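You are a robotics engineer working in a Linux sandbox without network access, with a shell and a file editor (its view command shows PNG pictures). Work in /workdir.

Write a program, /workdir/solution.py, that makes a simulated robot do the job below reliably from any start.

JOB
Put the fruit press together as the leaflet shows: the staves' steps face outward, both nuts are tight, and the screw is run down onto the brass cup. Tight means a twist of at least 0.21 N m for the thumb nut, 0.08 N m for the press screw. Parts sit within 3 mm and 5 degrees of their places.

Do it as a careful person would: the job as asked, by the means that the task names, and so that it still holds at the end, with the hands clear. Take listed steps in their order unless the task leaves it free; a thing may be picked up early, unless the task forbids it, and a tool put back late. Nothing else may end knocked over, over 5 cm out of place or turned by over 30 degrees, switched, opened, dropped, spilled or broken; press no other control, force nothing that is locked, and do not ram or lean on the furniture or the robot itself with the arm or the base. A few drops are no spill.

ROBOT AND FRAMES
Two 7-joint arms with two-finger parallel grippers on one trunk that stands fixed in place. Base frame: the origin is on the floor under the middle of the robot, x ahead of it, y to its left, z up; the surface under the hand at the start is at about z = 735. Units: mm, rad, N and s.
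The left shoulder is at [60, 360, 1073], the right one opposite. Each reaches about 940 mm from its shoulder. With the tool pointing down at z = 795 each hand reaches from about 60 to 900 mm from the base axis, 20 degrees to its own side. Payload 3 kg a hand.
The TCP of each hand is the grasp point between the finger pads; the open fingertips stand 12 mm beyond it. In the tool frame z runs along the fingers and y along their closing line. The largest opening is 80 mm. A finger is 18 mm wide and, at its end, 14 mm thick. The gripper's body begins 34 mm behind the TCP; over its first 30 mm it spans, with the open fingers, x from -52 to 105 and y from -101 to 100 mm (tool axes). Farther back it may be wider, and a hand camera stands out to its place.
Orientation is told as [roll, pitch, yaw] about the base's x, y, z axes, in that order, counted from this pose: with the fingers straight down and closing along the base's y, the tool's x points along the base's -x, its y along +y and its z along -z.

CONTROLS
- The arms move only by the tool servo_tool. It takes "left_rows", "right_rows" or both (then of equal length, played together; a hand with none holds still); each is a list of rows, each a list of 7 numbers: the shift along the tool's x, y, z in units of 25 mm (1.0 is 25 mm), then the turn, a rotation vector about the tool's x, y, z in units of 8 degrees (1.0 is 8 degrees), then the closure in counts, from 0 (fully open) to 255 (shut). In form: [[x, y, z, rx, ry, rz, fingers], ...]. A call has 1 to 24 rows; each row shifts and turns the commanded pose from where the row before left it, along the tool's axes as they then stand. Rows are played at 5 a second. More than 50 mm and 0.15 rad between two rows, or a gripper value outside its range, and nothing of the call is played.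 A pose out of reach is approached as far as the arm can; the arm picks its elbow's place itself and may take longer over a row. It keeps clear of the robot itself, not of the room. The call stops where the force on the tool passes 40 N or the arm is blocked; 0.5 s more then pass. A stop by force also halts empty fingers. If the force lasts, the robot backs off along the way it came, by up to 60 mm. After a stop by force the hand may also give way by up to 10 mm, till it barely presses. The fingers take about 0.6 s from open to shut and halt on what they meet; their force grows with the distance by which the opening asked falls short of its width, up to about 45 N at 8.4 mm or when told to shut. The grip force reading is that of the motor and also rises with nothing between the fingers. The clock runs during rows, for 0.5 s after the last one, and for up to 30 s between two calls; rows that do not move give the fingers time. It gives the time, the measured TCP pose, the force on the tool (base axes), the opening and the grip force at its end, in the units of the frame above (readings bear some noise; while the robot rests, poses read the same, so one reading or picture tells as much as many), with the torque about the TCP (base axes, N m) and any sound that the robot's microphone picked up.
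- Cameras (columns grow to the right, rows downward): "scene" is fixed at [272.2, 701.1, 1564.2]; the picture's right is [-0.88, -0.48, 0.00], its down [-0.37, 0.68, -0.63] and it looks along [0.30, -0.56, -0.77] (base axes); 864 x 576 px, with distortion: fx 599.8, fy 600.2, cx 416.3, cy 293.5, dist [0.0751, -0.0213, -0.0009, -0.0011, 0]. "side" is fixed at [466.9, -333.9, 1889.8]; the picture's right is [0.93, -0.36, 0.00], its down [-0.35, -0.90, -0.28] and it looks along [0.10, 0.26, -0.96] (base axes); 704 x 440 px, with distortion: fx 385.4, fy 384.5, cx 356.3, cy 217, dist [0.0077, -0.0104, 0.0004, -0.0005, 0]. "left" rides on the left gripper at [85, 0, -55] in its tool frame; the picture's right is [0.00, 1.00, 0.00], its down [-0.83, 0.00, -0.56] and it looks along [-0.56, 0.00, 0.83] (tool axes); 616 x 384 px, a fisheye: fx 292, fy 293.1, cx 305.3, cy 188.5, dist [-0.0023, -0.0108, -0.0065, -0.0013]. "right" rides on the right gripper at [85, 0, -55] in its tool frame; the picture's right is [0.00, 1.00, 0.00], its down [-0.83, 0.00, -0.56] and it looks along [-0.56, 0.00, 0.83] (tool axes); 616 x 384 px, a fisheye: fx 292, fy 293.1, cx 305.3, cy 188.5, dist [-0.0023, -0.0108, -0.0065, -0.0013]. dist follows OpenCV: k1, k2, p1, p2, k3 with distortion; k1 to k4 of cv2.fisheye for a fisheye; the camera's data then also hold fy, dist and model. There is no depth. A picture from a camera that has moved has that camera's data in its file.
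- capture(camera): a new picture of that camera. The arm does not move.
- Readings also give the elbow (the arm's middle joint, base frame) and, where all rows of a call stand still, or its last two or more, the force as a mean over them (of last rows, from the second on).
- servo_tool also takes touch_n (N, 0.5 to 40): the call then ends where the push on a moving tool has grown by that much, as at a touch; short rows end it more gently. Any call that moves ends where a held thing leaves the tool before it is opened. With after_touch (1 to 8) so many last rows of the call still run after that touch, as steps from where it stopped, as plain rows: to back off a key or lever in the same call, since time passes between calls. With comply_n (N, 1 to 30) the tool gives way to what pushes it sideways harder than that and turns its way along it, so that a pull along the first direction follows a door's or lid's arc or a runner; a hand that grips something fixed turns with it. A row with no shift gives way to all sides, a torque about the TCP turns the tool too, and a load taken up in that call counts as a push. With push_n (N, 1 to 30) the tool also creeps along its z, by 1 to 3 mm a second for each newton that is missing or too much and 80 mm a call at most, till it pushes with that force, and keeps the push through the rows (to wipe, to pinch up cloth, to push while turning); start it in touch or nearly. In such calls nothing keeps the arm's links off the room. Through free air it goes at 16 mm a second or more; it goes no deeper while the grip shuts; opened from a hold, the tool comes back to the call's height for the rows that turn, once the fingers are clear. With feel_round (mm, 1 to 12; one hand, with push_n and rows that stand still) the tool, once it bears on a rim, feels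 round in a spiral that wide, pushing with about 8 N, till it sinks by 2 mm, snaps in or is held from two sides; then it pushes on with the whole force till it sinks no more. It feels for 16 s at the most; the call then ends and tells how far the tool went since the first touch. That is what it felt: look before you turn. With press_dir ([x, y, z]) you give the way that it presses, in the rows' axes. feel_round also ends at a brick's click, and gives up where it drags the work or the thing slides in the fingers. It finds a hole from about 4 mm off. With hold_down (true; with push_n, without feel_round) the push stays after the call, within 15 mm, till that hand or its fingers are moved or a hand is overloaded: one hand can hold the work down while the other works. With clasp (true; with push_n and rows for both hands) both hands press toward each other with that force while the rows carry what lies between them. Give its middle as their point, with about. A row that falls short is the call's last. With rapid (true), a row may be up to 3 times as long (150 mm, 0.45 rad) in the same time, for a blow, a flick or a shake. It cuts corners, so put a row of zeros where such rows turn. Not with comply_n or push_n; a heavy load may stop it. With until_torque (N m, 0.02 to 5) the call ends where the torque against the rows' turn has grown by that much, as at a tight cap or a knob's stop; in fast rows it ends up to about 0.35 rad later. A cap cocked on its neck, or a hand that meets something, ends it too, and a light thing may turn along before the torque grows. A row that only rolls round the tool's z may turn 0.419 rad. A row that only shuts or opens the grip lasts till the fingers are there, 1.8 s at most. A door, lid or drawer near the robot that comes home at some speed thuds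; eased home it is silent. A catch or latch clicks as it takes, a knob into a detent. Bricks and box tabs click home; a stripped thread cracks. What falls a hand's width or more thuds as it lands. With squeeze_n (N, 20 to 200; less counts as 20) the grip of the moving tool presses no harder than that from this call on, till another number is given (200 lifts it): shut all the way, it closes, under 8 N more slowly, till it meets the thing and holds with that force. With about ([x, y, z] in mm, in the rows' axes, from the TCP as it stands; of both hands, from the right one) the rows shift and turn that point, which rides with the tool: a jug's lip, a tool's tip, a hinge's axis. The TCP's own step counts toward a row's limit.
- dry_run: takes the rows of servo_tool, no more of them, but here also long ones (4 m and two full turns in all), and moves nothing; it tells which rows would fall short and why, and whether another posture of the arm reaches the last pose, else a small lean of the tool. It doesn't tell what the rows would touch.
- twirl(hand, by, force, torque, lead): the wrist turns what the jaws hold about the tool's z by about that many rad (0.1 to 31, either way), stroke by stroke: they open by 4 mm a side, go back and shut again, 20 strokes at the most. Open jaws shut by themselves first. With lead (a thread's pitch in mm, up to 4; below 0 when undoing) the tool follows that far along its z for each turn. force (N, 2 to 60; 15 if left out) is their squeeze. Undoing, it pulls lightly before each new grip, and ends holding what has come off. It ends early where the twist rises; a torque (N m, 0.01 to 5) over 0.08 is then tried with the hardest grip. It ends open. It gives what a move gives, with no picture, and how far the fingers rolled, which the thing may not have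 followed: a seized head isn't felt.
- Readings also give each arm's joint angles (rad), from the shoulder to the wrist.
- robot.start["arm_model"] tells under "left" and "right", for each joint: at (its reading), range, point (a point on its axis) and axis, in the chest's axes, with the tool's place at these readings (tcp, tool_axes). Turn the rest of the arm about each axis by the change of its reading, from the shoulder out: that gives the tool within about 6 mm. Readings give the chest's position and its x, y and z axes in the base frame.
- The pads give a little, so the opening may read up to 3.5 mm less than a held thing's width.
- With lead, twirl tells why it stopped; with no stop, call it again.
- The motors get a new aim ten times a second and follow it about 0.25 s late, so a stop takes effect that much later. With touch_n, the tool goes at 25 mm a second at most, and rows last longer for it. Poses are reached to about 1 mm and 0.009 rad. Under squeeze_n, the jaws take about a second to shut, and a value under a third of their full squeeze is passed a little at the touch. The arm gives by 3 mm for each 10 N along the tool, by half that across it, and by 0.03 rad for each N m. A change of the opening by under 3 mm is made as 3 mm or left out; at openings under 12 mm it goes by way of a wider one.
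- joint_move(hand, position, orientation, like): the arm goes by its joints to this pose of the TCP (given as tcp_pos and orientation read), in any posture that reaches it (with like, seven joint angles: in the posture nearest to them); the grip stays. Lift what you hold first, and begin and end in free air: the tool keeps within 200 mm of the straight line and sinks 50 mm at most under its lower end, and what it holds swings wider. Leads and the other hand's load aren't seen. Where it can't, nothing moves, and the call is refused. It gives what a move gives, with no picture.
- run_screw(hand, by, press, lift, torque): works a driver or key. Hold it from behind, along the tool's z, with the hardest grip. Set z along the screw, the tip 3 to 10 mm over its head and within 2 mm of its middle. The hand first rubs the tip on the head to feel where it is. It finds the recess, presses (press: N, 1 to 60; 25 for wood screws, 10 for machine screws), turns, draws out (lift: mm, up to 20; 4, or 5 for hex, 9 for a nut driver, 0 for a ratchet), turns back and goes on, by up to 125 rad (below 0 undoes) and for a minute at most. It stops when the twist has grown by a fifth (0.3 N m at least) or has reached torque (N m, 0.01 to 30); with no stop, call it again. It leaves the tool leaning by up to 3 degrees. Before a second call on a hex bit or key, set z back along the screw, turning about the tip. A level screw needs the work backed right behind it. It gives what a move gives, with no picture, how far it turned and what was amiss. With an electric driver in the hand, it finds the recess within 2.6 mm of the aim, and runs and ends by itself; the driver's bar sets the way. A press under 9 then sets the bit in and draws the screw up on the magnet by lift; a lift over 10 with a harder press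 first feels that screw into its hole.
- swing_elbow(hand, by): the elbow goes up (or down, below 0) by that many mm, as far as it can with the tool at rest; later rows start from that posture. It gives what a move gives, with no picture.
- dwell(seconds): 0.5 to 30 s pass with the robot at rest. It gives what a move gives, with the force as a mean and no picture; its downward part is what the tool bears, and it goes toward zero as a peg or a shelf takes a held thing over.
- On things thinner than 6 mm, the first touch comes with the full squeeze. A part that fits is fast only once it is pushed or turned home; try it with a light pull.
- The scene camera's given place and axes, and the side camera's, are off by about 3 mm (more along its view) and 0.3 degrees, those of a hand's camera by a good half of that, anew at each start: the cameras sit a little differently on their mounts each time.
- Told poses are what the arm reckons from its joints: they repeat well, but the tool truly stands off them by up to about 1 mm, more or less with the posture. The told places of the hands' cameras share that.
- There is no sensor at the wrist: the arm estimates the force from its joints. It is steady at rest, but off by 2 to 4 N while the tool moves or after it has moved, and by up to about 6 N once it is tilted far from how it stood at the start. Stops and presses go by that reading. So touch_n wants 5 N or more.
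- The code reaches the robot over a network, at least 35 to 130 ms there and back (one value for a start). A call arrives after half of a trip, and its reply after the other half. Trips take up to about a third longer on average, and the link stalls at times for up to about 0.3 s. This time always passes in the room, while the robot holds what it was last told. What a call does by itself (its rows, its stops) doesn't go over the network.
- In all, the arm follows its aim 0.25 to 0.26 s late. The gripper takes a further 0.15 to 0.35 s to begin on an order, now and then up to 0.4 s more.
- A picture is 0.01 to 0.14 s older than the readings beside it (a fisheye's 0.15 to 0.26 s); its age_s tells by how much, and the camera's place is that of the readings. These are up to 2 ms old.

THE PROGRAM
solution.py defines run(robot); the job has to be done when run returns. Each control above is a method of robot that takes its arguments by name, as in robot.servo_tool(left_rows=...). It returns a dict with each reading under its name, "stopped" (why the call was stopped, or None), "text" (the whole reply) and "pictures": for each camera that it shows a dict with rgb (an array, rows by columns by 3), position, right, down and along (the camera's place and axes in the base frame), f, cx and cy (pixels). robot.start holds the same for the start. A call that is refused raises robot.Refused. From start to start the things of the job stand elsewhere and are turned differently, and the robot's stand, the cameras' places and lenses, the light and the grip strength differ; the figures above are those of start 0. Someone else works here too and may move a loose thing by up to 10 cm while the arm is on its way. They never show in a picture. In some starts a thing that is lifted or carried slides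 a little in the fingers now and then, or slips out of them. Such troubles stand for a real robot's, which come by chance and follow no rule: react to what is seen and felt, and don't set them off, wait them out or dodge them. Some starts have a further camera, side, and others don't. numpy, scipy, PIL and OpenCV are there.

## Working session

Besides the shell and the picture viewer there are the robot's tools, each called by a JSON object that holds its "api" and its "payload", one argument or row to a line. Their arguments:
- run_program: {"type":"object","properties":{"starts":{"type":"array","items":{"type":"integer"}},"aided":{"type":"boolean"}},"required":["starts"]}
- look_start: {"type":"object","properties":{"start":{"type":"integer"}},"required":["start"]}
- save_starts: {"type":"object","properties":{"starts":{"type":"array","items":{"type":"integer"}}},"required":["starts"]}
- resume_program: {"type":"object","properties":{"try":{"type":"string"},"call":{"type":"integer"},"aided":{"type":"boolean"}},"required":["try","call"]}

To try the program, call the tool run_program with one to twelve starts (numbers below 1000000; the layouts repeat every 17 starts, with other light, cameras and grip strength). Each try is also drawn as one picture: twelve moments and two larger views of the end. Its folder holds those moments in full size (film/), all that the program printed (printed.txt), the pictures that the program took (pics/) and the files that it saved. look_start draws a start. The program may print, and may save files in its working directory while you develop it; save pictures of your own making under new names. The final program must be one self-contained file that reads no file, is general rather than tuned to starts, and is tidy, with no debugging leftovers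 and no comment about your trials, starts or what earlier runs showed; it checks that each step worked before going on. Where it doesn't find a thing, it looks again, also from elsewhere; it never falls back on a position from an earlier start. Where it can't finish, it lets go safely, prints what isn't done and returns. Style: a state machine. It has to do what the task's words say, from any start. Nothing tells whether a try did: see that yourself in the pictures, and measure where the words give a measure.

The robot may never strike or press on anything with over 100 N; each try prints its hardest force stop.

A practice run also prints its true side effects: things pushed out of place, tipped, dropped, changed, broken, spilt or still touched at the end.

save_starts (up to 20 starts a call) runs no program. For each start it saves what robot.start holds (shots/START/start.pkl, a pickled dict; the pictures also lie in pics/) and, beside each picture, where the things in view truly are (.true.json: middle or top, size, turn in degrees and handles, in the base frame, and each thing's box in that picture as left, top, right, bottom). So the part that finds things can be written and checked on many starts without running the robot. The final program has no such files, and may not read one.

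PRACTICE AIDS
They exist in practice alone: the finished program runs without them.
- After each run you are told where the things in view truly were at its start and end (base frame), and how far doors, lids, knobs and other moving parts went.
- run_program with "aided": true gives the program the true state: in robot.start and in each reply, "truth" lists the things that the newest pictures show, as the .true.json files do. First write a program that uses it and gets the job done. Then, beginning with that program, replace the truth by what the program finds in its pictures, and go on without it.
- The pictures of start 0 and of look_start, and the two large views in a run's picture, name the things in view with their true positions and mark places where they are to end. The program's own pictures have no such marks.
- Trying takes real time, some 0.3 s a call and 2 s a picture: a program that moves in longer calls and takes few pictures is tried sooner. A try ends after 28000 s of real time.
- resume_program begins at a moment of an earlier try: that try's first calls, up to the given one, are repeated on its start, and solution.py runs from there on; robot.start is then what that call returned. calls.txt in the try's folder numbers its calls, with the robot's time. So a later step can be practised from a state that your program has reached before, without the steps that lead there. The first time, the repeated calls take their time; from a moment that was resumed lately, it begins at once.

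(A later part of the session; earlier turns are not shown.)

{"api": "run_program", "payload": {
  "starts": [18,27,29]
}}

```text
start 18: the program ran to its end; ended at 1189 s after 458 calls; force stops 0; side effects: none; picture: runs/020_start18/film.png
truly, at the start (base frame, mm): press base middle [623.0, -189.0, 837.0], turned -91.0 degrees; stave middle [506.0, 31.0, 793.0], turned -90.0 degrees; stave middle [506.0, -21.0, 793.0], turned -90.0 degrees; stave middle [548.0, 31.0, 793.0], turned -90.0 degrees; stave middle [548.0, -21.0, 793.0], turned -90.0 degrees; stave middle [590.0, 31.0, 793.0], turned -90.0 degrees; stave middle [590.0, -21.0, 793.0], turned -90.0 degrees; stave middle [632.0, 31.0, 793.0], turned -90.0 degrees; stave middle [632.0, -21.0, 793.0], turned -90.0 degrees; stave middle [674.0, 31.0, 793.0], turned -90.0 degrees; stave middle [674.0, -21.0, 793.0], turned -90.0 degrees; wide hoop middle [495.0, 165.0, 743.0], turned -50.0 degrees; narrow hoop middle [719.0, 208.0, 743.0], turned 122.0 degrees; pressing plate middle [669.0, -406.0, 771.0], turned -153.0 degrees; thrust cup middle [442.0, -542.0, 743.0], turned 97.0 degrees; press beam middle [892.0, -484.0, 748.0], turned -16.0 degrees
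truly, at the end (base frame, mm): press base middle [623.0, -189.0, 837.0], turned -92.0 degrees; stave middle [617.0, -136.0, 830.0], turned -164.0 degrees; stave middle [589.0, -155.0, 830.0], turned -128.0 degrees; stave middle [649.0, -243.0, 830.0], turned 17.0 degrees; stave middle [689.0, -191.0, 830.0], turned 88.0 degrees; stave middle [586.0, -221.0, 830.0], turned -56.0 degrees; stave middle [679.0, -159.0, 830.0], turned 125.0 degrees; stave middle [614.0, -242.0, 830.0], turned -20.0 degrees; stave middle [577.0, -188.0, 830.0], turned -92.0 degrees; stave middle [677.0, -224.0, 830.0], turned 52.0 degrees; stave middle [652.0, -137.0, 830.0], turned 160.0 degrees; wide hoop middle [632.0, -189.0, 806.0], turned 178.0 degrees; narrow hoop middle [632.0, -190.0, 870.0], turned 178.0 degrees; pressing plate middle [634.0, -189.0, 834.0], turned -156.0 degrees; thrust cup middle [634.0, -189.0, 866.0], turned 123.0 degrees; press beam middle [634.0, -190.0, 920.0], turned -92.0 degrees
CARRY: the stave has slipped out of the fingers
Found the stave again
CARRY: the stave has slipped out of the fingers
Found the stave again
INSERT: the stave did not go in
CARRY: the stave has slipped out of the fingers
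Found the stave again
The nut is tight: 0.38 N m
The nut is tight: 0.36 N m
The screw is tight: 0.33 N m
The press is put together
time 1188.5 cpu 85

start 27: the program ran to its end; ended at 1135 s after 411 calls; force stops 0; side effects: none; picture: runs/020_start27/film.png
truly, at the start (base frame, mm): press base middle [638.0, 68.0, 837.0], turned -89.0 degrees; stave middle [567.0, 292.0, 793.0], turned -89.0 degrees; stave middle [569.0, 240.0, 793.0], turned -89.0 degrees; stave middle [609.0, 293.0, 793.0], turned -89.0 degrees; stave middle [610.0, 241.0, 793.0], turned -89.0 degrees; stave middle [651.0, 294.0, 793.0], turned -89.0 degrees; stave middle [652.0, 242.0, 793.0], turned -89.0 degrees; stave middle [693.0, 295.0, 793.0], turned -89.0 degrees; stave middle [694.0, 243.0, 793.0], turned -89.0 degrees; stave middle [735.0, 296.0, 793.0], turned -89.0 degrees; stave middle [736.0, 244.0, 793.0], turned -89.0 degrees; wide hoop middle [537.0, 462.0, 743.0], turned 1.0 degrees; narrow hoop middle [783.0, 443.0, 743.0], turned -76.0 degrees; pressing plate middle [605.0, -150.0, 771.0], turned 146.0 degrees; thrust cup middle [821.0, 20.0, 743.0], turned -36.0 degrees; press beam middle [841.0, -220.0, 748.0], turned -4.0 degrees
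truly, at the end (base frame, mm): press base middle [638.0, 68.0, 837.0], turned -89.0 degrees; stave middle [603.0, 35.0, 830.0], turned -53.0 degrees; stave middle [665.0, 121.0, 830.0], turned 163.0 degrees; stave middle [704.0, 69.0, 830.0], turned 91.0 degrees; stave middle [632.0, 15.0, 830.0], turned -17.0 degrees; stave middle [630.0, 122.0, 830.0], turned -161.0 degrees; stave middle [592.0, 68.0, 830.0], turned -89.0 degrees; stave middle [694.0, 37.0, 830.0], turned 55.0 degrees; stave middle [666.0, 15.0, 830.0], turned 19.0 degrees; stave middle [602.0, 101.0, 830.0], turned -125.0 degrees; stave middle [693.0, 102.0, 830.0], turned 126.0 degrees; wide hoop middle [648.0, 68.0, 806.0], turned -179.0 degrees; narrow hoop middle [649.0, 68.0, 870.0], turned -179.0 degrees; pressing plate middle [649.0, 67.0, 834.0], turned -173.0 degrees; thrust cup middle [648.0, 67.0, 866.0], turned 145.0 degrees; press beam middle [648.0, 69.0, 920.0], turned 91.0 degrees
The nut is tight: 0.46 N m
The nut is tight: 0.35 N m
The screw is tight: 1.17 N m
The press is put together
time 1135.2 cpu 78

start 29: the program ran to its end; ended at 1091 s after 401 calls; force stops 0; side effects: none; picture: runs/020_start29/film.png
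truly, at the start (base frame, mm): press base middle [654.0, -160.0, 837.0], turned 169.0 degrees; stave middle [572.0, 128.0, 793.0], turned -93.0 degrees; stave middle [570.0, 76.0, 793.0], turned -93.0 degrees; stave middle [614.0, 126.0, 793.0], turned -93.0 degrees; stave middle [612.0, 74.0, 793.0], turned -93.0 degrees; stave middle [656.0, 124.0, 793.0], turned -93.0 degrees; stave middle [654.0, 72.0, 793.0], turned -93.0 degrees; stave middle [698.0, 122.0, 793.0], turned -93.0 degrees; stave middle [696.0, 71.0, 793.0], turned -93.0 degrees; stave middle [740.0, 121.0, 793.0], turned -93.0 degrees; stave middle [738.0, 69.0, 793.0], turned -93.0 degrees; wide hoop middle [555.0, 310.0, 743.0], turned 65.0 degrees; narrow hoop middle [889.0, 227.0, 743.0], turned 125.0 degrees; pressing plate middle [552.0, -494.0, 771.0], turned 74.0 degrees; thrust cup middle [470.0, -130.0, 743.0], turned -108.0 degrees; press beam middle [838.0, -214.0, 748.0], turned -84.0 degrees
truly, at the end (base frame, mm): press base middle [654.0, -159.0, 837.0], turned 169.0 degrees; stave middle [611.0, -208.0, 830.0], turned -46.0 degrees; stave middle [675.0, -220.0, 830.0], turned 25.0 degrees; stave middle [693.0, -131.0, 830.0], turned 133.0 degrees; stave middle [701.0, -197.0, 830.0], turned 61.0 degrees; stave middle [707.0, -162.0, 830.0], turned 98.0 degrees; stave middle [642.0, -224.0, 830.0], turned -11.0 degrees; stave middle [663.0, -114.0, 830.0], turned 168.0 degrees; stave middle [596.0, -176.0, 830.0], turned -83.0 degrees; stave middle [628.0, -119.0, 830.0], turned -155.0 degrees; stave middle [603.0, -142.0, 830.0], turned -119.0 degrees; wide hoop middle [652.0, -168.0, 806.0], turned -101.0 degrees; narrow hoop middle [652.0, -170.0, 870.0], turned 79.0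 degrees; pressing plate middle [652.0, -168.0, 834.0], turned 74.0 degrees; thrust cup middle [653.0, -168.0, 866.0], turned -99.0 degrees; press beam middle [653.0, -170.0, 920.0], turned 169.0 degrees
CARRY: the stave has slipped out of the fingers
Found the stave again
ALIGN: the beam has slid in the fingers
The nut is tight: 0.32 N m
The nut is tight: 0.37 N m
The screw is tight: 0.38 N m
The press is put together
time 1091.2 cpu 87
```

```bash
cd /workdir; ls; ls runs | tail -5; ls runs/020*; wc -l src/*
```

```text
build.sh
dev
log.txt
out
pics
runs
shots
solution.py
src
start0
019_start20
019_start34
020_start18
020_start27
020_start29
runs/020_start18:
calls.txt
events.pkl
film
film.png
log.txt
pics
printed.txt
solution.py

runs/020_start27:
calls.txt
events.pkl
film
film.png
log.txt
pics
printed.txt
solution.py

runs/020_start29:
calls.txt
events.pkl
film
film.png
log.txt
pics
printed.txt
solution.py
  223 src/1_geometry.py
  105 src/2_shapes.py
  209 src/3_vision.py
  131 src/4_survey.py
  284 src/5_arms.py
  137 src/6_plans.py
  423 src/7_machine.py
 1512 total
```

```bash
cd /workdir; cat src/7_machine*
```

```text
# ---------------------------------------------------------------- the state machine

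class State(Enum):
    SURVEY = auto()         # look the table over
    CALIBRATE = auto()      # fit each hand's camera on the base
    CHOOSE = auto()         # plan the next move
    REACH = auto()          # go above the part and measure it
    GRASP = auto()
    CARRY = auto()
    ALIGN = auto()          # measure the part in the fingers and the place that takes it
    INSERT = auto()
    TIGHTEN = auto()        # a nut
    DRIVE = auto()          # the screw
    RELEASE = auto()        # let go and check
    RECOVER = auto()        # after a step that did not work
    SEARCH = auto()         # for a thing that is not where it was
    INSPECT = auto()
    GIVE_UP = auto()
    DONE = auto()


INVENTORY = {"base": 1, "leaflet": 1, "rack": 1, "screw": 1, "beam": 1, "wide hoop": 1,
             "narrow hoop": 1, "plate": 1, "cup": 1, "nut": 2}
LOOKOUTS = [(660, 140, 1110, 10), (440, 140, 1130, 15),     # x, sideways, z and tilt
            (440, -140, 1130, 15), (660, -140, 1110, 10)]
SEEN = 0.25             # the least match that counts as seeing a thing
SURE = 0.45             # a match that needs no wider search
NUT_PITCH = 1.25
SCREW_PITCH = 4.0
TIGHT = 0.3             # N m, for the nuts and the screw


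class Assembly:
    def __init__(self, robot):
        self.robot = robot
        readings = dict(robot.start)
        self.arms = [Arm(robot, side, readings) for side in ("left", "right")]
        self.things = []        # all that stands on the table
        self.fitted = []        # the parts that are in their places
        self.started = None     # a nut or the screw that sits on its thread
        self.overview = []
        self.plan = None
        self.lost = None
        self.surveys = 0
        self.setbacks = 0       # since the last part was fitted
        self.failures = Counter()

    def run(self, state=State.SURVEY):
        while state is not State.DONE:
            try:
                state = getattr(self, state.name.lower())()
            except (Setback, self.robot.Refused) as trouble:
                print(f"{state.name}: {trouble}")
                self.setbacks += 1
                if state is State.GIVE_UP:
                    return
                state = State.RECOVER if self.plan and self.setbacks < 12 else State.GIVE_UP

    # What is known

    def named(self, name):
        return [thing for thing in self.things if thing.name == name]

    def room(self):
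        return Room(self.things)

    def open_steps(self):
        """The leaflet's steps that are still to do, each with its free seats."""
        steps = []
        for step in STEPS:
            taken = [part.pose for part in self.fitted if part.name == step.name]
            seats = [seat for seat in step.seats if not any(
                apart(self.named(step.host)[0].pose @ seat, pose) < 15 for pose in taken)]
            if seats:
                steps.append(replace(step, seats=seats))
        return steps

    def locate(self, thing, views, spread, sigma=None, guesses=None):
        """Measure a thing from each guess at its pose, and keep the best if it is seen there.

        Returns the match.
        """
        before = thing.pose
        others = [t for t in self.things + [arm.load for arm in self.arms] if t and t is not thing]
        rated = []
        for thing.pose in guesses or [before]:
            rated.append((measure(thing, views, spread, others, sigma), thing.pose))
        match, pose = max(rated, key=lambda entry: entry[0])
        thing.pose = pose if match >= SEEN else before
        if thing.name == "base":
            for part in self.fitted:
                part.pose = thing.pose @ inv(before) @ part.pose
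        return match

    def locate_standing(self, thing, views, reach):
        """Measure a thing that stands within that reach of where it is thought to be."""
        turns = {"stave": (0, 180), "nut": (0, 10, -10)}.get(thing.name, [0])
        reach = min(reach, 3) if thing.name == "stave" else reach
        return self.locate(thing, views, (reach, reach, 0, 0, 0, 6 if thing.shape.period else 0),
                           guesses=[thing.pose @ frame(yaw=turn) for turn in turns])

    def find(self, chart, name, count):
        shape = FULL_RACK if name == "rack" else SHAPES[name]
        turns = np.arange(-60, 61, 2) if name == "leaflet" else None
        for thing in chart.find(name, self.things, count, shape, turns):
            thing.shape = SHAPES[name]
            self.things.append(thing)
            if name == "rack":
                self.things += [Thing("stave", SHAPES["stave"], thing.pose @ slot) for slot in SLOTS]
            if name == "screw":
                self.things.append(Thing("block", SHAPES["block"], thing.pose))

    def make_way(self, arm=None):
        for other in self.arms:
            if other is not arm:
                other.park(self.room())

    def lose(self, thing):
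        self.lost = thing
        return Setback(f"the {thing.name} is not where it was")

    # Getting ready

    def survey(self):
        """Each further round looks from other places."""
        back, aside = 70 * self.surveys, 15 * self.surveys * (-1) ** self.surveys
        for x, y, z, tilt in LOOKOUTS:
            move_together(self.arms, [hand_frame(x - back / 2, y + 290 * arm.sign, z, aside, tilt)
                                      for arm in self.arms])
            self.overview += [arm.look() for arm in self.arms]
        self.surveys += 1
        for arm in self.arms:
            calibrate(arm.mount, [view for view in self.overview if view.mount is arm.mount])
        chart = Chart(self.overview)
        for name, count in INVENTORY.items():
            if len(self.named(name)) < count:
                self.find(chart, name, count - len(self.named(name)))
        missing = [name for name, count in INVENTORY.items() if len(self.named(name)) < count]
        if not missing:
            return State.CALIBRATE
        print("Not seen:", ", ".join(missing))
        return State.SURVEY if self.surveys < 3 else State.GIVE_UP

    def calibrate(self):
        base, = self.named("base")
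        for arm in reversed(self.arms):
            self.make_way(arm)
            views = [view for view in self.overview if view.mount is arm.mount]
            toward = frame(*base.pose[:2, 3], TABLE, arm.easy_yaw(base.pose) + 45 * arm.sign)
            for turn, opening in ((-75 * arm.sign, 50), (75 * arm.sign, 28)):
                arm.opening = opening
                lookout = toward @ frame(-90, yaw=turn) @ hand_frame(-60, 0, 253)
                arm.travel(arm.above(lookout, self.room()), self.room())
                views.append(arm.look())
            calibrate(arm.mount, views, base)
        for thing in self.things[1:]:
            self.locate_standing(thing, self.overview, 8 if thing.name == "block" else 3)
        return State.CHOOSE

    # Fitting a part

    def choose(self):
        steps = self.open_steps()
        if not steps:
            return State.INSPECT
        step = steps[0]
        host, = self.named(step.host)
        parts = [part for part in self.named(step.name) if part not in self.fitted]
        if self.started:
            parts = [self.started]
            seat = min(step.seats, key=lambda seat: apart(host.pose @ seat, self.started.pose))
            step = replace(step, seats=[seat], grips=[grip for grip in step.grips if grip.upright])
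        busy = self.plan.arm if self.plan else self.arms[0]
        plan = make_plan(step, parts, host, self.things, self.arms,
                         lambda arm, grip: 3 * self.failures[arm, grip] + 1.5 * (arm is not busy))
        if plan is None:
            print(f"No hand can bring the {step.name} to its place")
            return State.GIVE_UP
        self.plan = plan
        return State.REACH

    def reach(self):
        plan, arm, part = self.plan, self.plan.arm, self.plan.part
        self.make_way(arm)
        arm.opening = plan.step.width + PLAY
        pick = part.pose @ plan.grip.approach
        arm.travel(arm.above(shifted(pick, 45 * UP), self.room()), self.room())
        if self.locate_standing(part, [arm.look()], 6) < SEEN:
            raise self.lose(part)
        change = untwist(inv(pick) @ part.pose @ plan.grip.approach)
        if norm(change[:3]) > 5 or norm(change[3:]) > 20:
            raise Setback(f"the {part.name} stands otherwise than planned")
        if self.setbacks < 4 and not arm.can_carry(pick, plan.target @ plan.grip.pose):
            arm.park(self.room())
            raise Setback(f"the {arm.side} arm would fall short with the {part.name}")
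        return State.GRASP

    def grasp(self):
        plan, arm, part = self.plan, self.plan.arm, self.plan.part
        before = part.pose
        left = arm.lower(part.pose @ plan.grip.approach, touch=8)
        if self.locate_standing(part, [arm.look()], 3) < SEEN:
            raise self.lose(part)
        if left > 4 or apart(before, part.pose) > 3:
            raise Setback(f"the fingers did not get round the {part.name}")
        arm.grip(0)
        if abs(arm.opening - plan.step.width) > 4:
            raise Setback(f"the fingers did not close on the {part.name}")
        self.things.remove(part)
        arm.load = Thing(part.name, part.shape.moved(inv(plan.grip.pose)), np.eye(4), held=True)
        return self.screwing() if part is self.started else State.CARRY

    def seated_pose(self):
        """The tool's pose once the part that it holds is in its seat."""
        return self.plan.target @ self.plan.grip.pose @ inv(self.plan.arm.load.pose)

    def held_pose(self):
        return self.plan.arm.pose @ self.plan.arm.load.pose @ inv(self.plan.grip.pose)

    def carry(self):
        arm = self.plan.arm
        arm.move(shifted(arm.pose, 24 * UP), step=8)
        arm.check_load()
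        over = shifted(self.seated_pose(), (self.plan.step.depth + 8) * UP)
        arm.travel(arm.above(over, self.room()), self.room())
        return State.ALIGN

    def align(self):
        """A part that has slid in the fingers is searched for more widely."""
        plan, arm, load = self.plan, self.plan.arm, self.plan.arm.load
        views, before = [arm.look()], load.pose
        spread, sigma = (3, 0.5, 3, 1, 3, 1), (1.5, 0.3, 1, 0.6, 1.5, 0.6)
        match = self.locate(load, views, spread, sigma)
        if match < SURE:
            slides = itertools.product((0, -6, 6), (0, -6, 6), (0, -6, 6, -12, 12))
            match = self.locate(load, views, spread, sigma, [load.pose] + [
                before @ frame(x, 0, z, pitch=turn) for x, z, turn in slides])
        if plan.host is TABLETOP:
            return State.INSERT
        if match < SEEN:
            raise Setback(f"the {load.name} is not seen in the fingers")
        if self.locate(plan.host, views, (2, 2, 1, 0, 0, 1), (0.8, 0.8, 0.5, 0, 0, 0.5)) < SEEN:
            raise self.lose(plan.host)
        if norm(untwist(inv(before) @ load.pose)) > 5:
            fingers = finger_points(plan.step.width + 4)
            if arm.cost(self.seated_pose(), fingers, self.room()) == math.inf:
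                self.plan = plan.reversed()
            raise Setback(f"the {load.name} has slid in the fingers")
        return State.INSERT

    def insert(self):
        plan, arm, step = self.plan, self.plan.arm, self.plan.step
        goal, depth = shifted(self.seated_pose(), step.thread * UP), step.depth - step.thread
        if arm.lower(shifted(goal, (depth + 4) * UP), touch=10) < 3:
            if 2 < arm.lower(goal, touch=6, beyond=4) < depth + 4:
                arm.press([arm.pose] * 2, 8, feel_round=3)
                arm.check_load()
        if arm.pose[2, 3] - goal[2, 3] > 2 and (plan.host is not TABLETOP or plan.tries < 2):
            raise Setback(f"the {step.name} did not go in")
        if step.thread:
            self.started = plan.part
        return self.screwing() if step.thread and plan.grip.upright else State.RELEASE

    def let_go(self):
        plan, arm = self.plan, self.plan.arm
        if arm.load:
            plan.part.pose, arm.load = self.held_pose(), None
            self.things.append(plan.part)
        arm.grip(plan.step.width + PLAY)
        top = arm.above(shifted(arm.pose, 45 * UP), self.room())
        start = shifted(arm.pose, 16 * UP)
        arm.play(straight(arm.pose, start, 8) + straight(start, top) + [top] * 2)

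    def release(self):
        plan, part = self.plan, self.plan.part
        self.let_go()
        if plan.host is TABLETOP:
            part.pose = plan.seat
            return State.CHOOSE
        target = shifted(plan.target, plan.step.thread * UP if self.started else 0)
        pose = frame(*part.pose[:2, 3], target[2, 3], heading(part.pose))
        turns = {"nut": (0, 10, -10), "screw": range(-40, 41, 8)}.get(part.name, [0])
        if self.locate(part, [plan.arm.look()], (3, 3, 3, 2, 2, 5), (1, 1, 1, 1, 1, 2),
                       [pose @ frame(yaw=turn) for turn in turns]) < SEEN:
            raise self.lose(part)
        off = untwist(inv(target) @ part.pose)
        keyed = part.shape.period and not plan.step.thread
        if apart(target, part.pose) > 3 or abs(off[2]) > 3 or keyed and abs(off[5]) > 4:
            self.started = part if plan.step.thread else None
            raise Setback(f"the {part.name} does not sit in its place")
        if not self.started:
            self.fitted.append(part)
            self.setbacks = 0
        return State.CHOOSE

    # Threads

    def screwing(self):
        return State.TIGHTEN if self.plan.part.name == "nut" else State.DRIVE

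    def wring(self, free):
        """Turn on in small steps till the twist, less that of the free wrist, shows it tight."""
        twists = []
        while len(twists) < 14 and self.plan.arm.wound > -150:
            twists.append(self.plan.arm.feel_twist(2.5) - free)
            if len(twists) > 1 and min(twists[-2:]) > TIGHT or twists[-1] > 2 * TIGHT:
                print(f"The {self.plan.part.name} is tight: {twists[-1]:.2f} N m")
                self.started = None
                return True
        return False

    def tighten(self):
        arm = self.plan.arm
        for _ in range(6):
            if not arm.call("twirl", hand=arm.side, by=31, lead=NUT_PITCH, torque=TIGHT):
                continue
            arm.opening = self.plan.step.width + PLAY
            if arm.wound < -90:
                arm.play(arm.rolls(-90, 20))
            free = np.mean([arm.feel_twist(2.5) for _ in range(4)][1:])
            arm.grip(0)
            if self.wring(free):
                return State.RELEASE
        raise Setback("the nut does not come tight")

    def drive(self):
        """Half a turn at a time; the fingers go back over the top of the bar."""
        plan, arm = self.plan, self.plan.arm
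        hold = hand_frame(*arm.pose[:3, 3], heading(arm.pose @ FINGERS_DOWN))
        bottom = self.seated_pose()[2, 3]
        free = [arm.feel_twist(5)]
        for _ in range(18):
            while arm.wound > -80:
                near = hold[2, 3] - bottom < 4.5
                stopped = arm.press(arm.rolls(min(arm.wound + 90, 96 if near else 200),
                                              4 if near else 15), 4, until_torque=0.25)
                if stopped and self.wring(np.median(free)):
                    return State.RELEASE
            free.append(arm.reading("ft_torque")[2])
            turned = (heading(hold @ inv(arm.pose)) + 20) % 360 - 20
            hold = shifted(hold @ frame(yaw=turned - 180), -SCREW_PITCH * turned / 360 * UP)
            arm.grip(plan.step.width + 10)
            arm.play([shifted(arm.pose, 24 * UP)] * 2)
            arm.play(arm.rolls(-180, 20))
            arm.lower(hold, touch=8)
            arm.grip(0)
            if abs(arm.opening - plan.step.width) > 4:
                break
        raise Setback("the screw does not come down onto the cup")

    # When something has gone wrong

    def recover(self):
        plan, arm = self.plan, self.plan.arm
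        plan.tries += 1
        if arm.load and arm.opening < 3 and not self.started:
            self.lost, plan.part.pose, arm.load = plan.part, self.held_pose(), None
        if arm.load and not self.started:
            if self.lost:
                return State.SEARCH
            if plan.tries > 3 and plan.host is not TABLETOP:
                self.failures[arm, plan.grip] += 1
                self.plan = plan.reversed()
            return State.CARRY
        self.failures[arm, plan.grip] += 1
        self.let_go()
        return State.SEARCH if self.lost else State.CHOOSE

    def look_round(self, arm, centre):
        """Three views of the table about that pose."""
        if not arm.load:
            arm.opening = 80
        toward = frame(*centre[:2, 3], TABLE, arm.easy_yaw(centre) + 45 * arm.sign)
        views = []
        for turn in (0, 60, -60):
            lookout = toward @ frame(-60, yaw=turn) @ hand_frame(-40, 0, 280, 0, 10)
            arm.travel(arm.above(lookout, self.room()), self.room())
            views.append(arm.look())
        return views

    def homes(self, name):
        """The places that would hold a thing of that name upright."""
        poses = [host.pose @ seat for step in self.open_steps()[:1] if step.name == name
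                 for host in self.named(step.host) for seat in step.seats]
        if name == "stave":
            poses += [self.named("rack")[0].pose @ slot for slot in SLOTS]
            poses += [pose @ frame(yaw=180) for pose in poses]
        return [pose for pose in poses if all(apart(pose, t.pose) > 9 for t in self.named(name))]

    def search(self):
        thing, arm = self.lost, self.plan.arm
        if thing in self.things:
            self.things.remove(thing)
        x, y, _ = thing.pose[:3, 3]
        views = self.look_round(arm, thing.pose)
        guesses = [pose for pose in self.homes(thing.name) if apart(pose, thing.pose) < 120]
        spread = (3, 3, 0, 0, 0, 6 if thing.shape.period else 0)
        if not guesses or self.locate(thing, views, spread, guesses=guesses) < 0.35:
            chart = Chart(views, (x - 220, x + 220), (y - 220, y + 220))
            found = chart.find(thing.name, self.things)
            if not found:
                return State.GIVE_UP
            thing.pose = found[0].pose
        self.lost = None
        self.things.append(thing)
        print(f"Found the {thing.name} again")
        return State.CARRY if arm.load else State.CHOOSE

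    # The end

    def inspect(self):
        self.make_way()
        print("The press is put together")
        return State.DONE

    def give_up(self):
        print("Not done:", ", ".join(step.name for step in self.open_steps()))
        self.make_way()
        return State.DONE


def run(robot):
    Assembly(robot).run()
```

View /workdir/runs/020_start27/film.png

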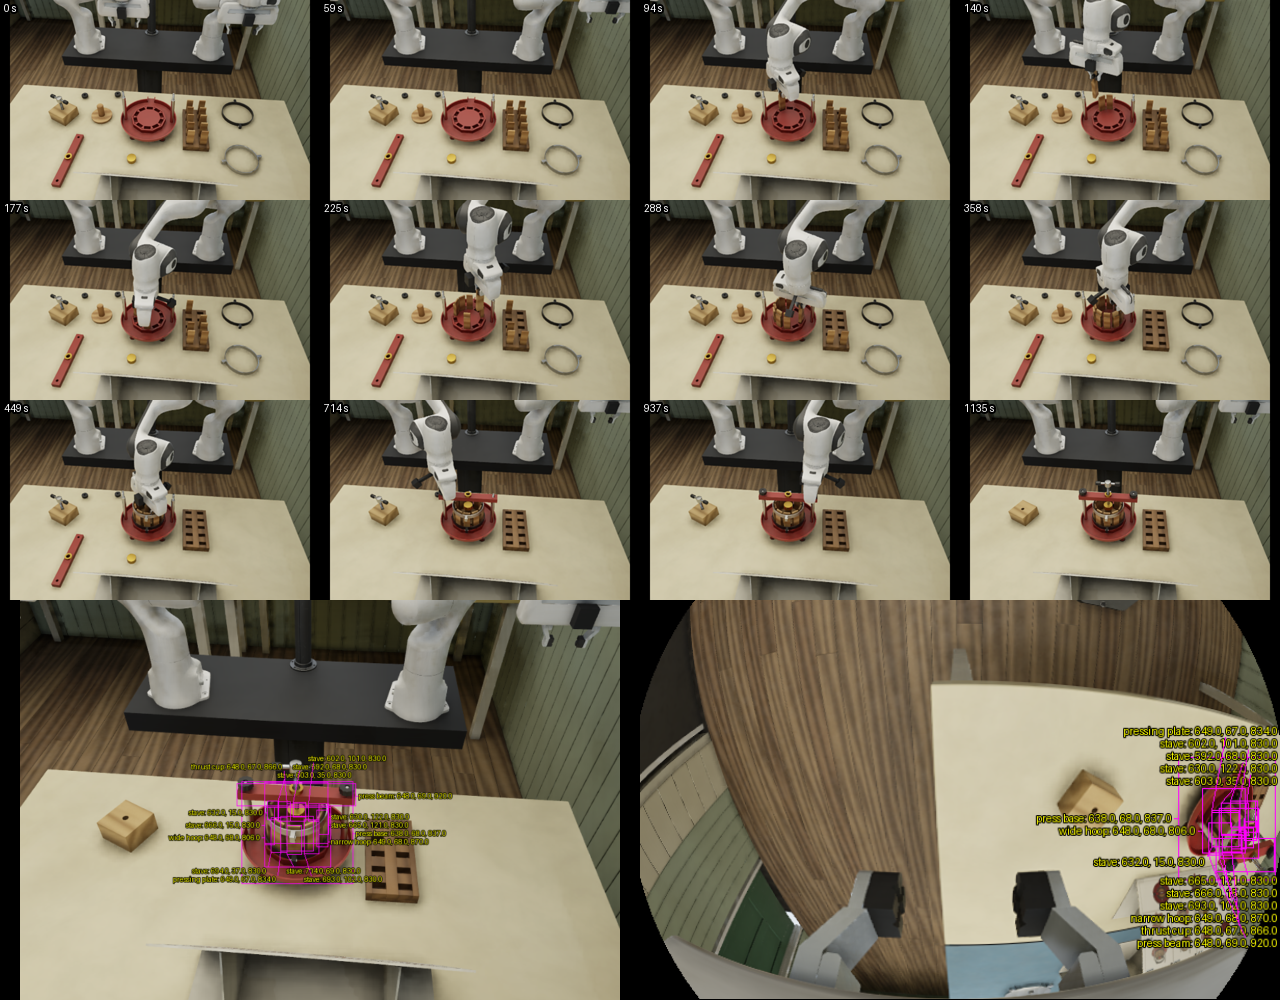

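```bash
cd /workdir; cat src/1_* src/5_*
```

```text
"""Put the fruit press together.

The hand cameras survey the table and are calibrated on the press base. A state
machine then fetches the parts in the leaflet's order, measures each one before
the grasp and again in the fingers, sets it in its place by touch and checks
it. Last it tightens the nuts and runs the screw down onto the cup.

Lengths are in mm, angles in degrees, poses are 4 x 4 matrices.
"""
import itertools
import math
from collections import Counter
from dataclasses import dataclass, field, replace
from enum import Enum, auto

import cv2
import numpy as np
from scipy.optimize import linear_sum_assignment
from scipy.spatial.transform import Rotation

TABLE = 735.0
UP = np.array([0.0, 0.0, 1.0])
FINGERS_DOWN = np.diag([-1.0, 1.0, -1.0, 1.0])
inv = np.linalg.inv
norm = np.linalg.norm


# ---------------------------------------------------------------- geometry

def frame(x=0.0, y=0.0, z=0.0, yaw=0.0, pitch=0.0, roll=0.0):
    pose = np.eye(4)
    pose[:3, :3] = Rotation.from_euler("ZYX", [yaw, pitch, roll], degrees=True).as_matrix()
    pose[:3, 3] = x, y, z
    return pose


def hand_frame(x=0.0, y=0.0, z=0.0, yaw=0.0, tilt=0.0):
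    """Tool pose with the fingers down; a positive tilt lifts the camera."""
    return frame(x, y, z, yaw, tilt) @ FINGERS_DOWN


def twist(six):
    """Pose of a shift and a rotation vector."""
    pose = np.eye(4)
    pose[:3, :3] = cv2.Rodrigues(np.radians(np.asarray(six[3:], float)))[0]
    pose[:3, 3] = six[:3]
    return pose


def untwist(pose):
    return np.r_[pose[:3, 3], np.degrees(Rotation.from_matrix(pose[:3, :3]).as_rotvec())]


def apply(pose, points):
    return points @ pose[:3, :3].T + pose[:3, 3]


def shifted(pose, by):
    pose = pose.copy()
    pose[:3, 3] += by
    return pose


def at_height(pose, z):
    return shifted(pose, (z - pose[2, 3]) * UP)


def heading(pose):
    """The turn about the vertical that is left once the lean is taken out."""
    return math.degrees(math.atan2(pose[1, 0] - pose[0, 1], pose[0, 0] + pose[1, 1]))


def wrap(angle, period=360.0):
    return (angle + period / 2) % period - period / 2


def apart(a, b):
    """Level distance between two poses."""
    return norm(a[:2, 3] - b[:2, 3])


@dataclass
class Solid:
    """A box, or a rod along its own z that may have a bore."""
    pose: np.ndarray
    half: np.ndarray
    colour: str = ""
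    round: bool = False
    bore: float = 0.0
    sharp: bool = True      # whether its edges are used for measuring

    def moved(self, pose):
        return Solid(pose @ self.pose, self.half, self.colour, self.round, self.bore, self.sharp)

    def distance(self, points):
        """Signed distance of the points from the surface."""
        p = np.abs((points - self.pose[:3, 3]) @ self.pose[:3, :3])
        if self.round:
            r = np.hypot(p[..., 0], p[..., 1])
            a = b = np.maximum(r - self.half[0], self.bore - r if self.bore else -np.inf)
            b = np.minimum(b, 0)
        else:
            a, b = p[..., 0] - self.half[0], p[..., 1] - self.half[1]
        c = p[..., 2] - self.half[2]
        outside = np.sqrt(sum(np.maximum(v, 0) ** 2 for v in (a, b, c)))
        return outside + np.minimum(np.maximum(np.maximum(a, b), c), 0)

    def hides(self, points, eye, grow):
        """Whether the solid, grown by so much, lies between each point and the eye."""
        start = (points - self.pose[:3, 3]) @ self.pose[:3, :3]
        ray = (eye - points) @ self.pose[:3, :3]
        length = norm(ray, axis=1)
        ray = ray / length[:, None] + 1e-9
        half = self.half + grow
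        a, b = (-half - start) / ray, (half - start) / ray
        enter = np.maximum(np.minimum(a, b).max(axis=1), 0)
        leave = np.minimum(np.maximum(a, b).min(axis=1), length)
        if not self.round:
            return leave - enter > 0.3
        level = (ray[:, :2] ** 2).sum(axis=1)
        nearest = -(start[:, :2] * ray[:, :2]).sum(axis=1) / level
        miss = ((start[:, :2] + nearest[:, None] * ray[:, :2]) ** 2).sum(axis=1)

        def chord(radius):
            span = np.sqrt(np.maximum(max(radius, 0) ** 2 - miss, 0) / level)
            return np.maximum(np.minimum(leave, nearest + span)
                              - np.maximum(enter, nearest - span), 0)

        return chord(half[0]) - (chord(self.bore - grow) if self.bore else 0) > 0.3

    def edges(self, eye):
        """Samples of the rims, corners and outline, as seen from the eye."""
        x, y, z = self.half
        if self.round:
            rims = [circle(r, h) for r in (x, self.bore) if r for h in (-z, z)]
            ex, ey, _ = apply(inv(self.pose), eye)
            if math.hypot(ex, ey) > x:
                spread = math.acos(x / math.hypot(ex, ey))
                for angle in math.atan2(ey, ex) + np.array([-spread, spread]):
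                    foot = x * math.cos(angle), x * math.sin(angle)
                    rims.append(line((*foot, -z), (*foot, z)))
            return move_edges(self.pose, np.vstack(rims))
        corners = list(itertools.product((-x, x), (-y, y), (-z, z)))
        return move_edges(self.pose, np.vstack([
            line(a, b) for a, b in itertools.combinations(corners, 2)
            if np.count_nonzero(np.subtract(a, b)) == 1]))


def box(x, y, z, colour="", at=np.eye(4), sharp=True):
    """A box between the pairs of bounds; a single number stands for a centred size."""
    bounds = np.array([(-v / 2, v / 2) if np.isscalar(v) else v for v in (x, y, z)], float)
    return Solid(at @ frame(*bounds.mean(axis=1)), np.ptp(bounds, axis=1) / 2, colour, sharp=sharp)


def rod(radius, z, colour="", at=np.eye(4), bore=0.0, sharp=True):
    half = np.array([radius, radius, abs(z[1] - z[0]) / 2])
    return Solid(at @ frame(z=(z[0] + z[1]) / 2), half, colour, True, bore, sharp)


def surface(solids, pitch):
    """Points all over the solids, about so far apart."""
    points = []
    for solid in solids:
        axes = (np.linspace(-h, h, math.ceil(2 * h / pitch) + 1) for h in solid.half)
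        grid = np.stack(np.meshgrid(*axes), axis=-1).reshape(-1, 3)
        grid = grid[(np.abs(grid) > solid.half - 1e-6).any(axis=1)]
        if solid.round:
            radius = norm(grid[:, :2], axis=1, keepdims=True) + 1e-9
            grid[:, :2] *= np.clip(radius, solid.bore, solid.half[0]) / radius
        points.append(apply(solid.pose, grid))
    return np.vstack(points)


# An edge sample is a point, a direction and a sign: +1 where the picture is
# brighter on the edge's left, -1 on its right, 0 where that is not known.

def line(a, b, sign=0, pitch=2.5):
    a, b = np.array(a, float), np.array(b, float)
    length = norm(b - a)
    count = int(np.clip(length / pitch, 2, 24))
    trim = min(0.3, 1.8 / length)
    along = np.linspace(trim, 1 - trim, count)[:, None]
    return np.hstack([a + along * (b - a), np.tile([*(b - a) / length, sign], (count, 1))])


def outline(corners, sign=0, pitch=2.5):
    return np.vstack([line(a, b, sign, pitch) for a, b in zip(corners, corners[1:])])


def circle(radius, z, sign=0):
    angle = np.linspace(0, 2 * math.pi, int(np.clip(radius * 2.5, 16, 72)), endpoint=False)
    c, s, one = np.cos(angle), np.sin(angle), np.ones_like(angle)
    return np.stack([radius * c, radius * s, z * one, -s, c, 0 * one, sign * one], axis=1)


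def move_edges(pose, edges):
    return np.hstack([apply(pose, edges[:, :3]), edges[:, 3:6] @ pose[:3, :3].T, edges[:, 6:]])


@dataclass
class Shape:
    """Solids and further edges, about an origin under the middle."""
    solids: list
    marks: np.ndarray = field(default_factory=lambda: np.zeros((0, 7)))
    period: float = 360.0       # the turn that leaves it alike; 0 for a round thing
    alone: bool = False         # whether bare table is to be seen all round it

    def moved(self, pose):
        return Shape([solid.moved(pose) for solid in self.solids], move_edges(pose, self.marks))


@dataclass(eq=False)
class Thing:
    """A shape at a pose: in the base frame, or in the tool's while it is held."""
    name: str
    shape: Shape
    pose: np.ndarray
    held: bool = False

    def solids(self):
        return [solid.moved(self.pose) for solid in self.shape.solids]


# ---------------------------------------------------------------- the arms

LINK_RADIUS = 48.0


def palm_points():
    """Points on the gripper's body and on what stands out from it, in the tool frame."""
    body = surface([box(40, 204, (-110, -34))], 8)
    body[:, 0] *= np.interp(body[:, 2], (-76, -36), (1.55, 1))
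    fittings = [box((-52, -30), 32, (-82, -46)), box((28, 90), 24, (-98, -68)),
                box(36, 24, (-28, 5), at=CAMERA)]
    return np.vstack([body, surface(fittings, 8), surface([box(56, (-92, -44), (-150, -110))], 14)])


def finger_points(opening):
    return surface([box(width, sorted((side * opening / 2, side * (opening / 2 + thick))), z)
                    for width, thick, z in ((18, 14, (-6, 12)), (20, 19, (-20, -6)),
                                            (20, 24, (-34, -20))) for side in (1, -1)], 5)


PALM = palm_points()


def stance(pose, near):
    """A tool pose as its place, its heading (counted from near that one) and its lean."""
    yaw = near + wrap(heading(pose @ FINGERS_DOWN) - near)
    return np.r_[pose[:3, 3], yaw, untwist(frame(yaw=-yaw) @ pose @ FINGERS_DOWN)[3:5]]


def pose_of(stance):
    return frame(*stance[:4]) @ twist([0, 0, 0, *stance[4:], 0]) @ FINGERS_DOWN


def between(start, end, step=45.0, turn=8.0):
    """The stances after the start up to the end, at most so many mm and degrees apart."""
    count = max(1, norm((end - start)[:3]) / step, norm((end - start)[3:]) / turn)
    return np.linspace(start, end, math.ceil(count) + 1)[1:]


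def straight(start, end, step=45.0):
    """The poses on the shortest way from one pose to another."""
    start = stance(start, 0)
    return [pose_of(s) for s in between(start, stance(end, start[3]), step)]


class Setback(Exception):
    """A step did not work."""


class Room:
    """The solids that a hand has to keep clear of."""

    def __init__(self, things):
        self.solids = [solid for thing in things for solid in thing.solids()]
        middles = np.array([s.pose[:3, 3] for s in self.solids]).reshape(-1, 3)
        halves = np.array([np.abs(s.pose[:3, :3]) @ s.half for s in self.solids]).reshape(-1, 3)
        self.low, self.high = middles - halves, middles + halves

    def gaps(self, points, within):
        """The distances from the points to those solids that may be so near."""
        beyond = np.maximum(points.min(axis=0) - self.high, self.low - points.max(axis=0))
        near = itertools.compress(self.solids, beyond.max(axis=1) < within)
        return np.array([solid.distance(points).min() for solid in near] + [within])


class Arm:
    """One arm: its readings, its camera, what it can reach and how it gets there."""
    MARGIN = 18.0       # kept from all things on the way
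    CRUISE = 80.0       # and from the table

    def __init__(self, robot, side, readings):
        self.robot, self.side, self.readings = robot, side, readings
        self.sign = 1 if side == "left" else -1
        self.shoulder = (np.array(robot.start["chest position"])
                         + robot.start["arm_model"][side]["point"][0])
        self.mount = Mount(CAMERA)
        self.closure = 0
        self.load = None        # what it holds, as a thing in the tool frame

    def reading(self, name):
        return self.readings[f"{self.side}_{name}"]

    @property
    def pose(self):
        roll, pitch, yaw = np.degrees(self.reading("orientation"))
        return frame(*self.reading("tcp_pos"), yaw, pitch, roll) @ FINGERS_DOWN

    @property
    def opening(self):
        return self.reading("gripper_width")

    @opening.setter
    def opening(self, width):
        """Takes effect with the next rows."""
        self.closure = int(np.clip(round(255 * (1 - width / 80)), 0, 255))

    def look(self):
        picture = self.robot.capture(camera=self.side)["pictures"][self.side]
        return View(picture, self.pose, self.mount, self.opening)

    # What it can reach

    def easy_yaw(self, pose):
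        """The heading at which the wrist is midway between its stops."""
        x, y, _ = pose[:3, 3] - self.shoulder
        return math.degrees(math.atan2(y, x)) - 45 * self.sign

    @property
    def wound(self):
        """How far the wrist stands turned from its middle."""
        return self.sign * (math.degrees(self.reading("joint angles")[6]) + 45)

    def links(self, pose):
        """Middles of the links behind the hand; the wrist's centre comes last."""
        along = pose[:3, 2]
        flange = pose[:3, 3] - 207 * along
        across = np.cross(along, self.shoulder - flange)
        across /= norm(across)
        wrist = flange + 88 * np.cross(across, along)
        return np.array([flange, flange + 35 * along, flange + 65 * along,
                         wrist - 50 * across, wrist + 50 * across, wrist])

    def strain(self, pose):
        """How near the pose is to the arm's limits; infinite beyond them."""
        links = self.links(pose) - self.shoulder
        near, far = norm(links[0, :2]), norm(links[-1])
        wound = abs(wrap(heading(pose @ FINGERS_DOWN) - self.easy_yaw(pose)))
        if near < 245 or far > 715 or wound > 164 + (715 - far) / 2:
            return math.inf
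        return (max(0, 285 - near) / 20 + (max(0, far - 650) / 30) ** 2
                + (max(0, wound - 120) / 35) ** 2 + far / 1000 + wound / 200)

    def cost(self, pose, fingers, room):
        """How awkward it is to come down to the pose; infinite where that won't do."""
        strain = max(self.strain(pose), self.strain(shifted(pose, 110 * UP)))
        if strain == math.inf:
            return strain
        for points, radius, easy in ((apply(pose, fingers), 0, 6), (apply(pose, PALM), 0, 15),
                                     (self.links(pose), LINK_RADIUS, 25)):
            gaps = room.gaps(points, easy + radius) - radius
            if gaps.min() < -1 or points[:, 2].min() - radius < TABLE + 0.5:
                return math.inf
            strain += easy / 4 * np.maximum((easy + 1.5) / (gaps + 1.5) - 1, 0).sum()
        return strain

    def above(self, pose, room, points=None, floor=MARGIN):
        """The lowest pose straight over the given one that has the margin all round."""
        points = self.outline() if points is None else points
        pose = shifted(pose, max(0, TABLE + floor - apply(pose, points)[:, 2].min()) * UP)
        while True:
            gap = min(room.gaps(apply(pose, points), self.MARGIN).min(),
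                      room.gaps(self.links(pose), self.MARGIN + LINK_RADIUS).min() - LINK_RADIUS)
            if gap >= self.MARGIN - 0.01:
                return pose
            pose = shifted(pose, max(self.MARGIN - gap, 6) * UP)

    def outline(self):
        """Points on the hand and on what it holds."""
        opening = max(self.opening, 80 * (1 - self.closure / 255))
        load = [surface(self.load.solids(), 12)] if self.load else []
        return np.vstack([PALM[::2], finger_points(opening)[::3], *load])

    # How it gets there

    def ends(self, goal):
        """The stances here and at the goal, with headings that keep the wrist off its stops."""
        return (stance(self.pose, self.easy_yaw(self.pose) + self.wound),
                stance(goal, self.easy_yaw(goal) + np.clip(self.wound, -8, 8)))

    def route(self, goal, room):
        """Poses up from here, along the lowest arch over all in the way, and down to the goal."""
        start, end = self.ends(goal)
        track = np.vstack([start, between(start, end, 25, 10)])
        points = self.outline()
        floor = self.CRUISE if apart(self.pose, goal) > 30 else self.MARGIN
        heights = np.array([self.above(pose_of(s), room, points, floor)[2, 3] for s in track])
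        needed = np.pad(np.where(heights > track[:, 2] + 0.01, heights, 0), 1)
        track[:, 2] = heights = np.max([needed[:-2], heights, needed[2:]], axis=0)
        corners = [0]
        while corners[-1] < len(track) - 1:
            rise = heights[corners[-1] + 1:] - heights[corners[-1]]
            slopes = rise / np.arange(1, len(rise) + 1)
            corners.append(corners[-1] + 1 + np.flatnonzero(slopes > slopes.max() - 0.01)[-1])
        stops = [start, *track[corners], end]
        return [pose_of(s) for a, b in zip(stops, stops[1:]) if norm(b - a) > 0.01
                for s in [*between(a, b), b]] + [goal]

    def rows(self, poses):
        steps = [untwist(inv(a) @ b) for a, b in zip([self.pose] + poses, poses)]
        return [(step / (25, 25, 25, 8, 8, 8)).round(5).tolist() + [self.closure] for step in steps]

    def can_carry(self, pick, put):
        """Whether the arm, from its present posture, would get to the one pose and the other."""
        here, end = self.ends(put)
        low, lift = stance(pick, here[3]), np.r_[100 * UP, 0, 0, 0]
        stops = [here, low, low + lift, end + lift, end]
        poses = [pose_of(s) for a, b in zip(stops, stops[1:]) for s in between(a, b, 150, 25)]
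        reply = self.robot.dry_run(**{f"{self.side}_rows": self.rows(poses)})
        return f"{self.side} hand would fall short" not in reply

    def call(self, control, **arguments):
        """Run one of the robot's controls; returns whether it ended early."""
        reply = getattr(self.robot, control)(**arguments)
        self.readings.update(reply)
        return bool(reply["stopped"]) or "out of reach" in reply["text"]

    def play(self, poses, **options):
        rows = self.rows(poses)
        return any(self.call("servo_tool", **{f"{self.side}_rows": rows[i:i + 24]}, **options)
                   for i in range(0, len(rows), 24))

    def move(self, goal, step=45.0, **options):
        """Go straight to the goal and come to rest; returns whether it ended early."""
        return self.play(straight(self.pose, goal, step) + [goal], **options)

    def travel(self, goal, room):
        for _ in range(2):
            if not self.play(self.route(goal, room)):
                return
            self.check_load()
        raise Setback(f"the {self.side} arm was stopped on its way")

    def park(self, room):
        """Go high and aside, and bring the elbow back up if it has swung out."""
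        rest = hand_frame(400, 560 * self.sign, 1130)
        if apart(self.pose, rest) > 20:
            self.travel(rest, room)
        if abs(self.reading("joint angles")[2]) > 0.5:
            self.call("joint_move", hand=self.side, position=rest[:3, 3].tolist(),
                      orientation=[0, 0, 0], like=[-0.5, -0.4, 0, 2.4, 0, 1.1, -0.5])

    def lower(self, goal, touch, beyond=0.0):
        """Go down to the goal, or so far beyond, till the tool bears on something.

        Returns how high above the goal it is left.
        """
        end = shifted(goal, -beyond * UP)
        for _ in range(4):
            over = at_height(goal, self.pose[2, 3])
            poses = straight(self.pose, over, 5) + straight(over, end, 3 if beyond else 5) + [end]
            stopped = self.play(poses, touch_n=touch)
            self.check_load()
            left = self.pose[2, 3] - goal[2, 3]
            if not stopped or left < 1.5 or over[2, 3] - self.pose[2, 3] < 1.5:
                break
        return left

    def grip(self, width):
        self.opening = width
        self.play([self.pose])

    def press(self, poses, force, **options):
        """Play the poses while pushing straight down."""
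        down = (-UP @ self.pose[:3, :3]).round(4).tolist()
        return self.play(poses, push_n=force, press_dir=down, **options)

    def rolls(self, angle, step):
        """The poses that turn the tool clockwise about its own axis."""
        count = math.ceil(abs(angle) / step)
        return [self.pose @ frame(yaw=angle * (k + 1) / count) for k in range(count)]

    def feel_twist(self, angle):
        """Turn a little and come to rest; returns the twist against it, in N m."""
        poses = self.rolls(angle, angle)
        self.play(poses * 2)
        return self.reading("ft_torque")[2]

    def check_load(self):
        if self.load and self.opening < 3:
            raise Setback(f"the {self.load.name} has slipped out of the fingers")


def move_together(arms, goals):
    """Both hands go to their goals at once, high above the table."""
    rows = [arm.rows([pose_of(s) for s in between(*arm.ends(goal))])
            for arm, goal in zip(arms, goals)]
    count = max(map(len, rows)) + 2
    rows = [own + [[0] * 6 + [arm.closure]] * (count - len(own)) for arm, own in zip(arms, rows)]
    for first in range(0, count, 24):
        if arms[0].call("servo_tool", **{f"{arm.side}_rows": own[first:first + 24]
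                                         for arm, own in zip(arms, rows)}):
            break
```

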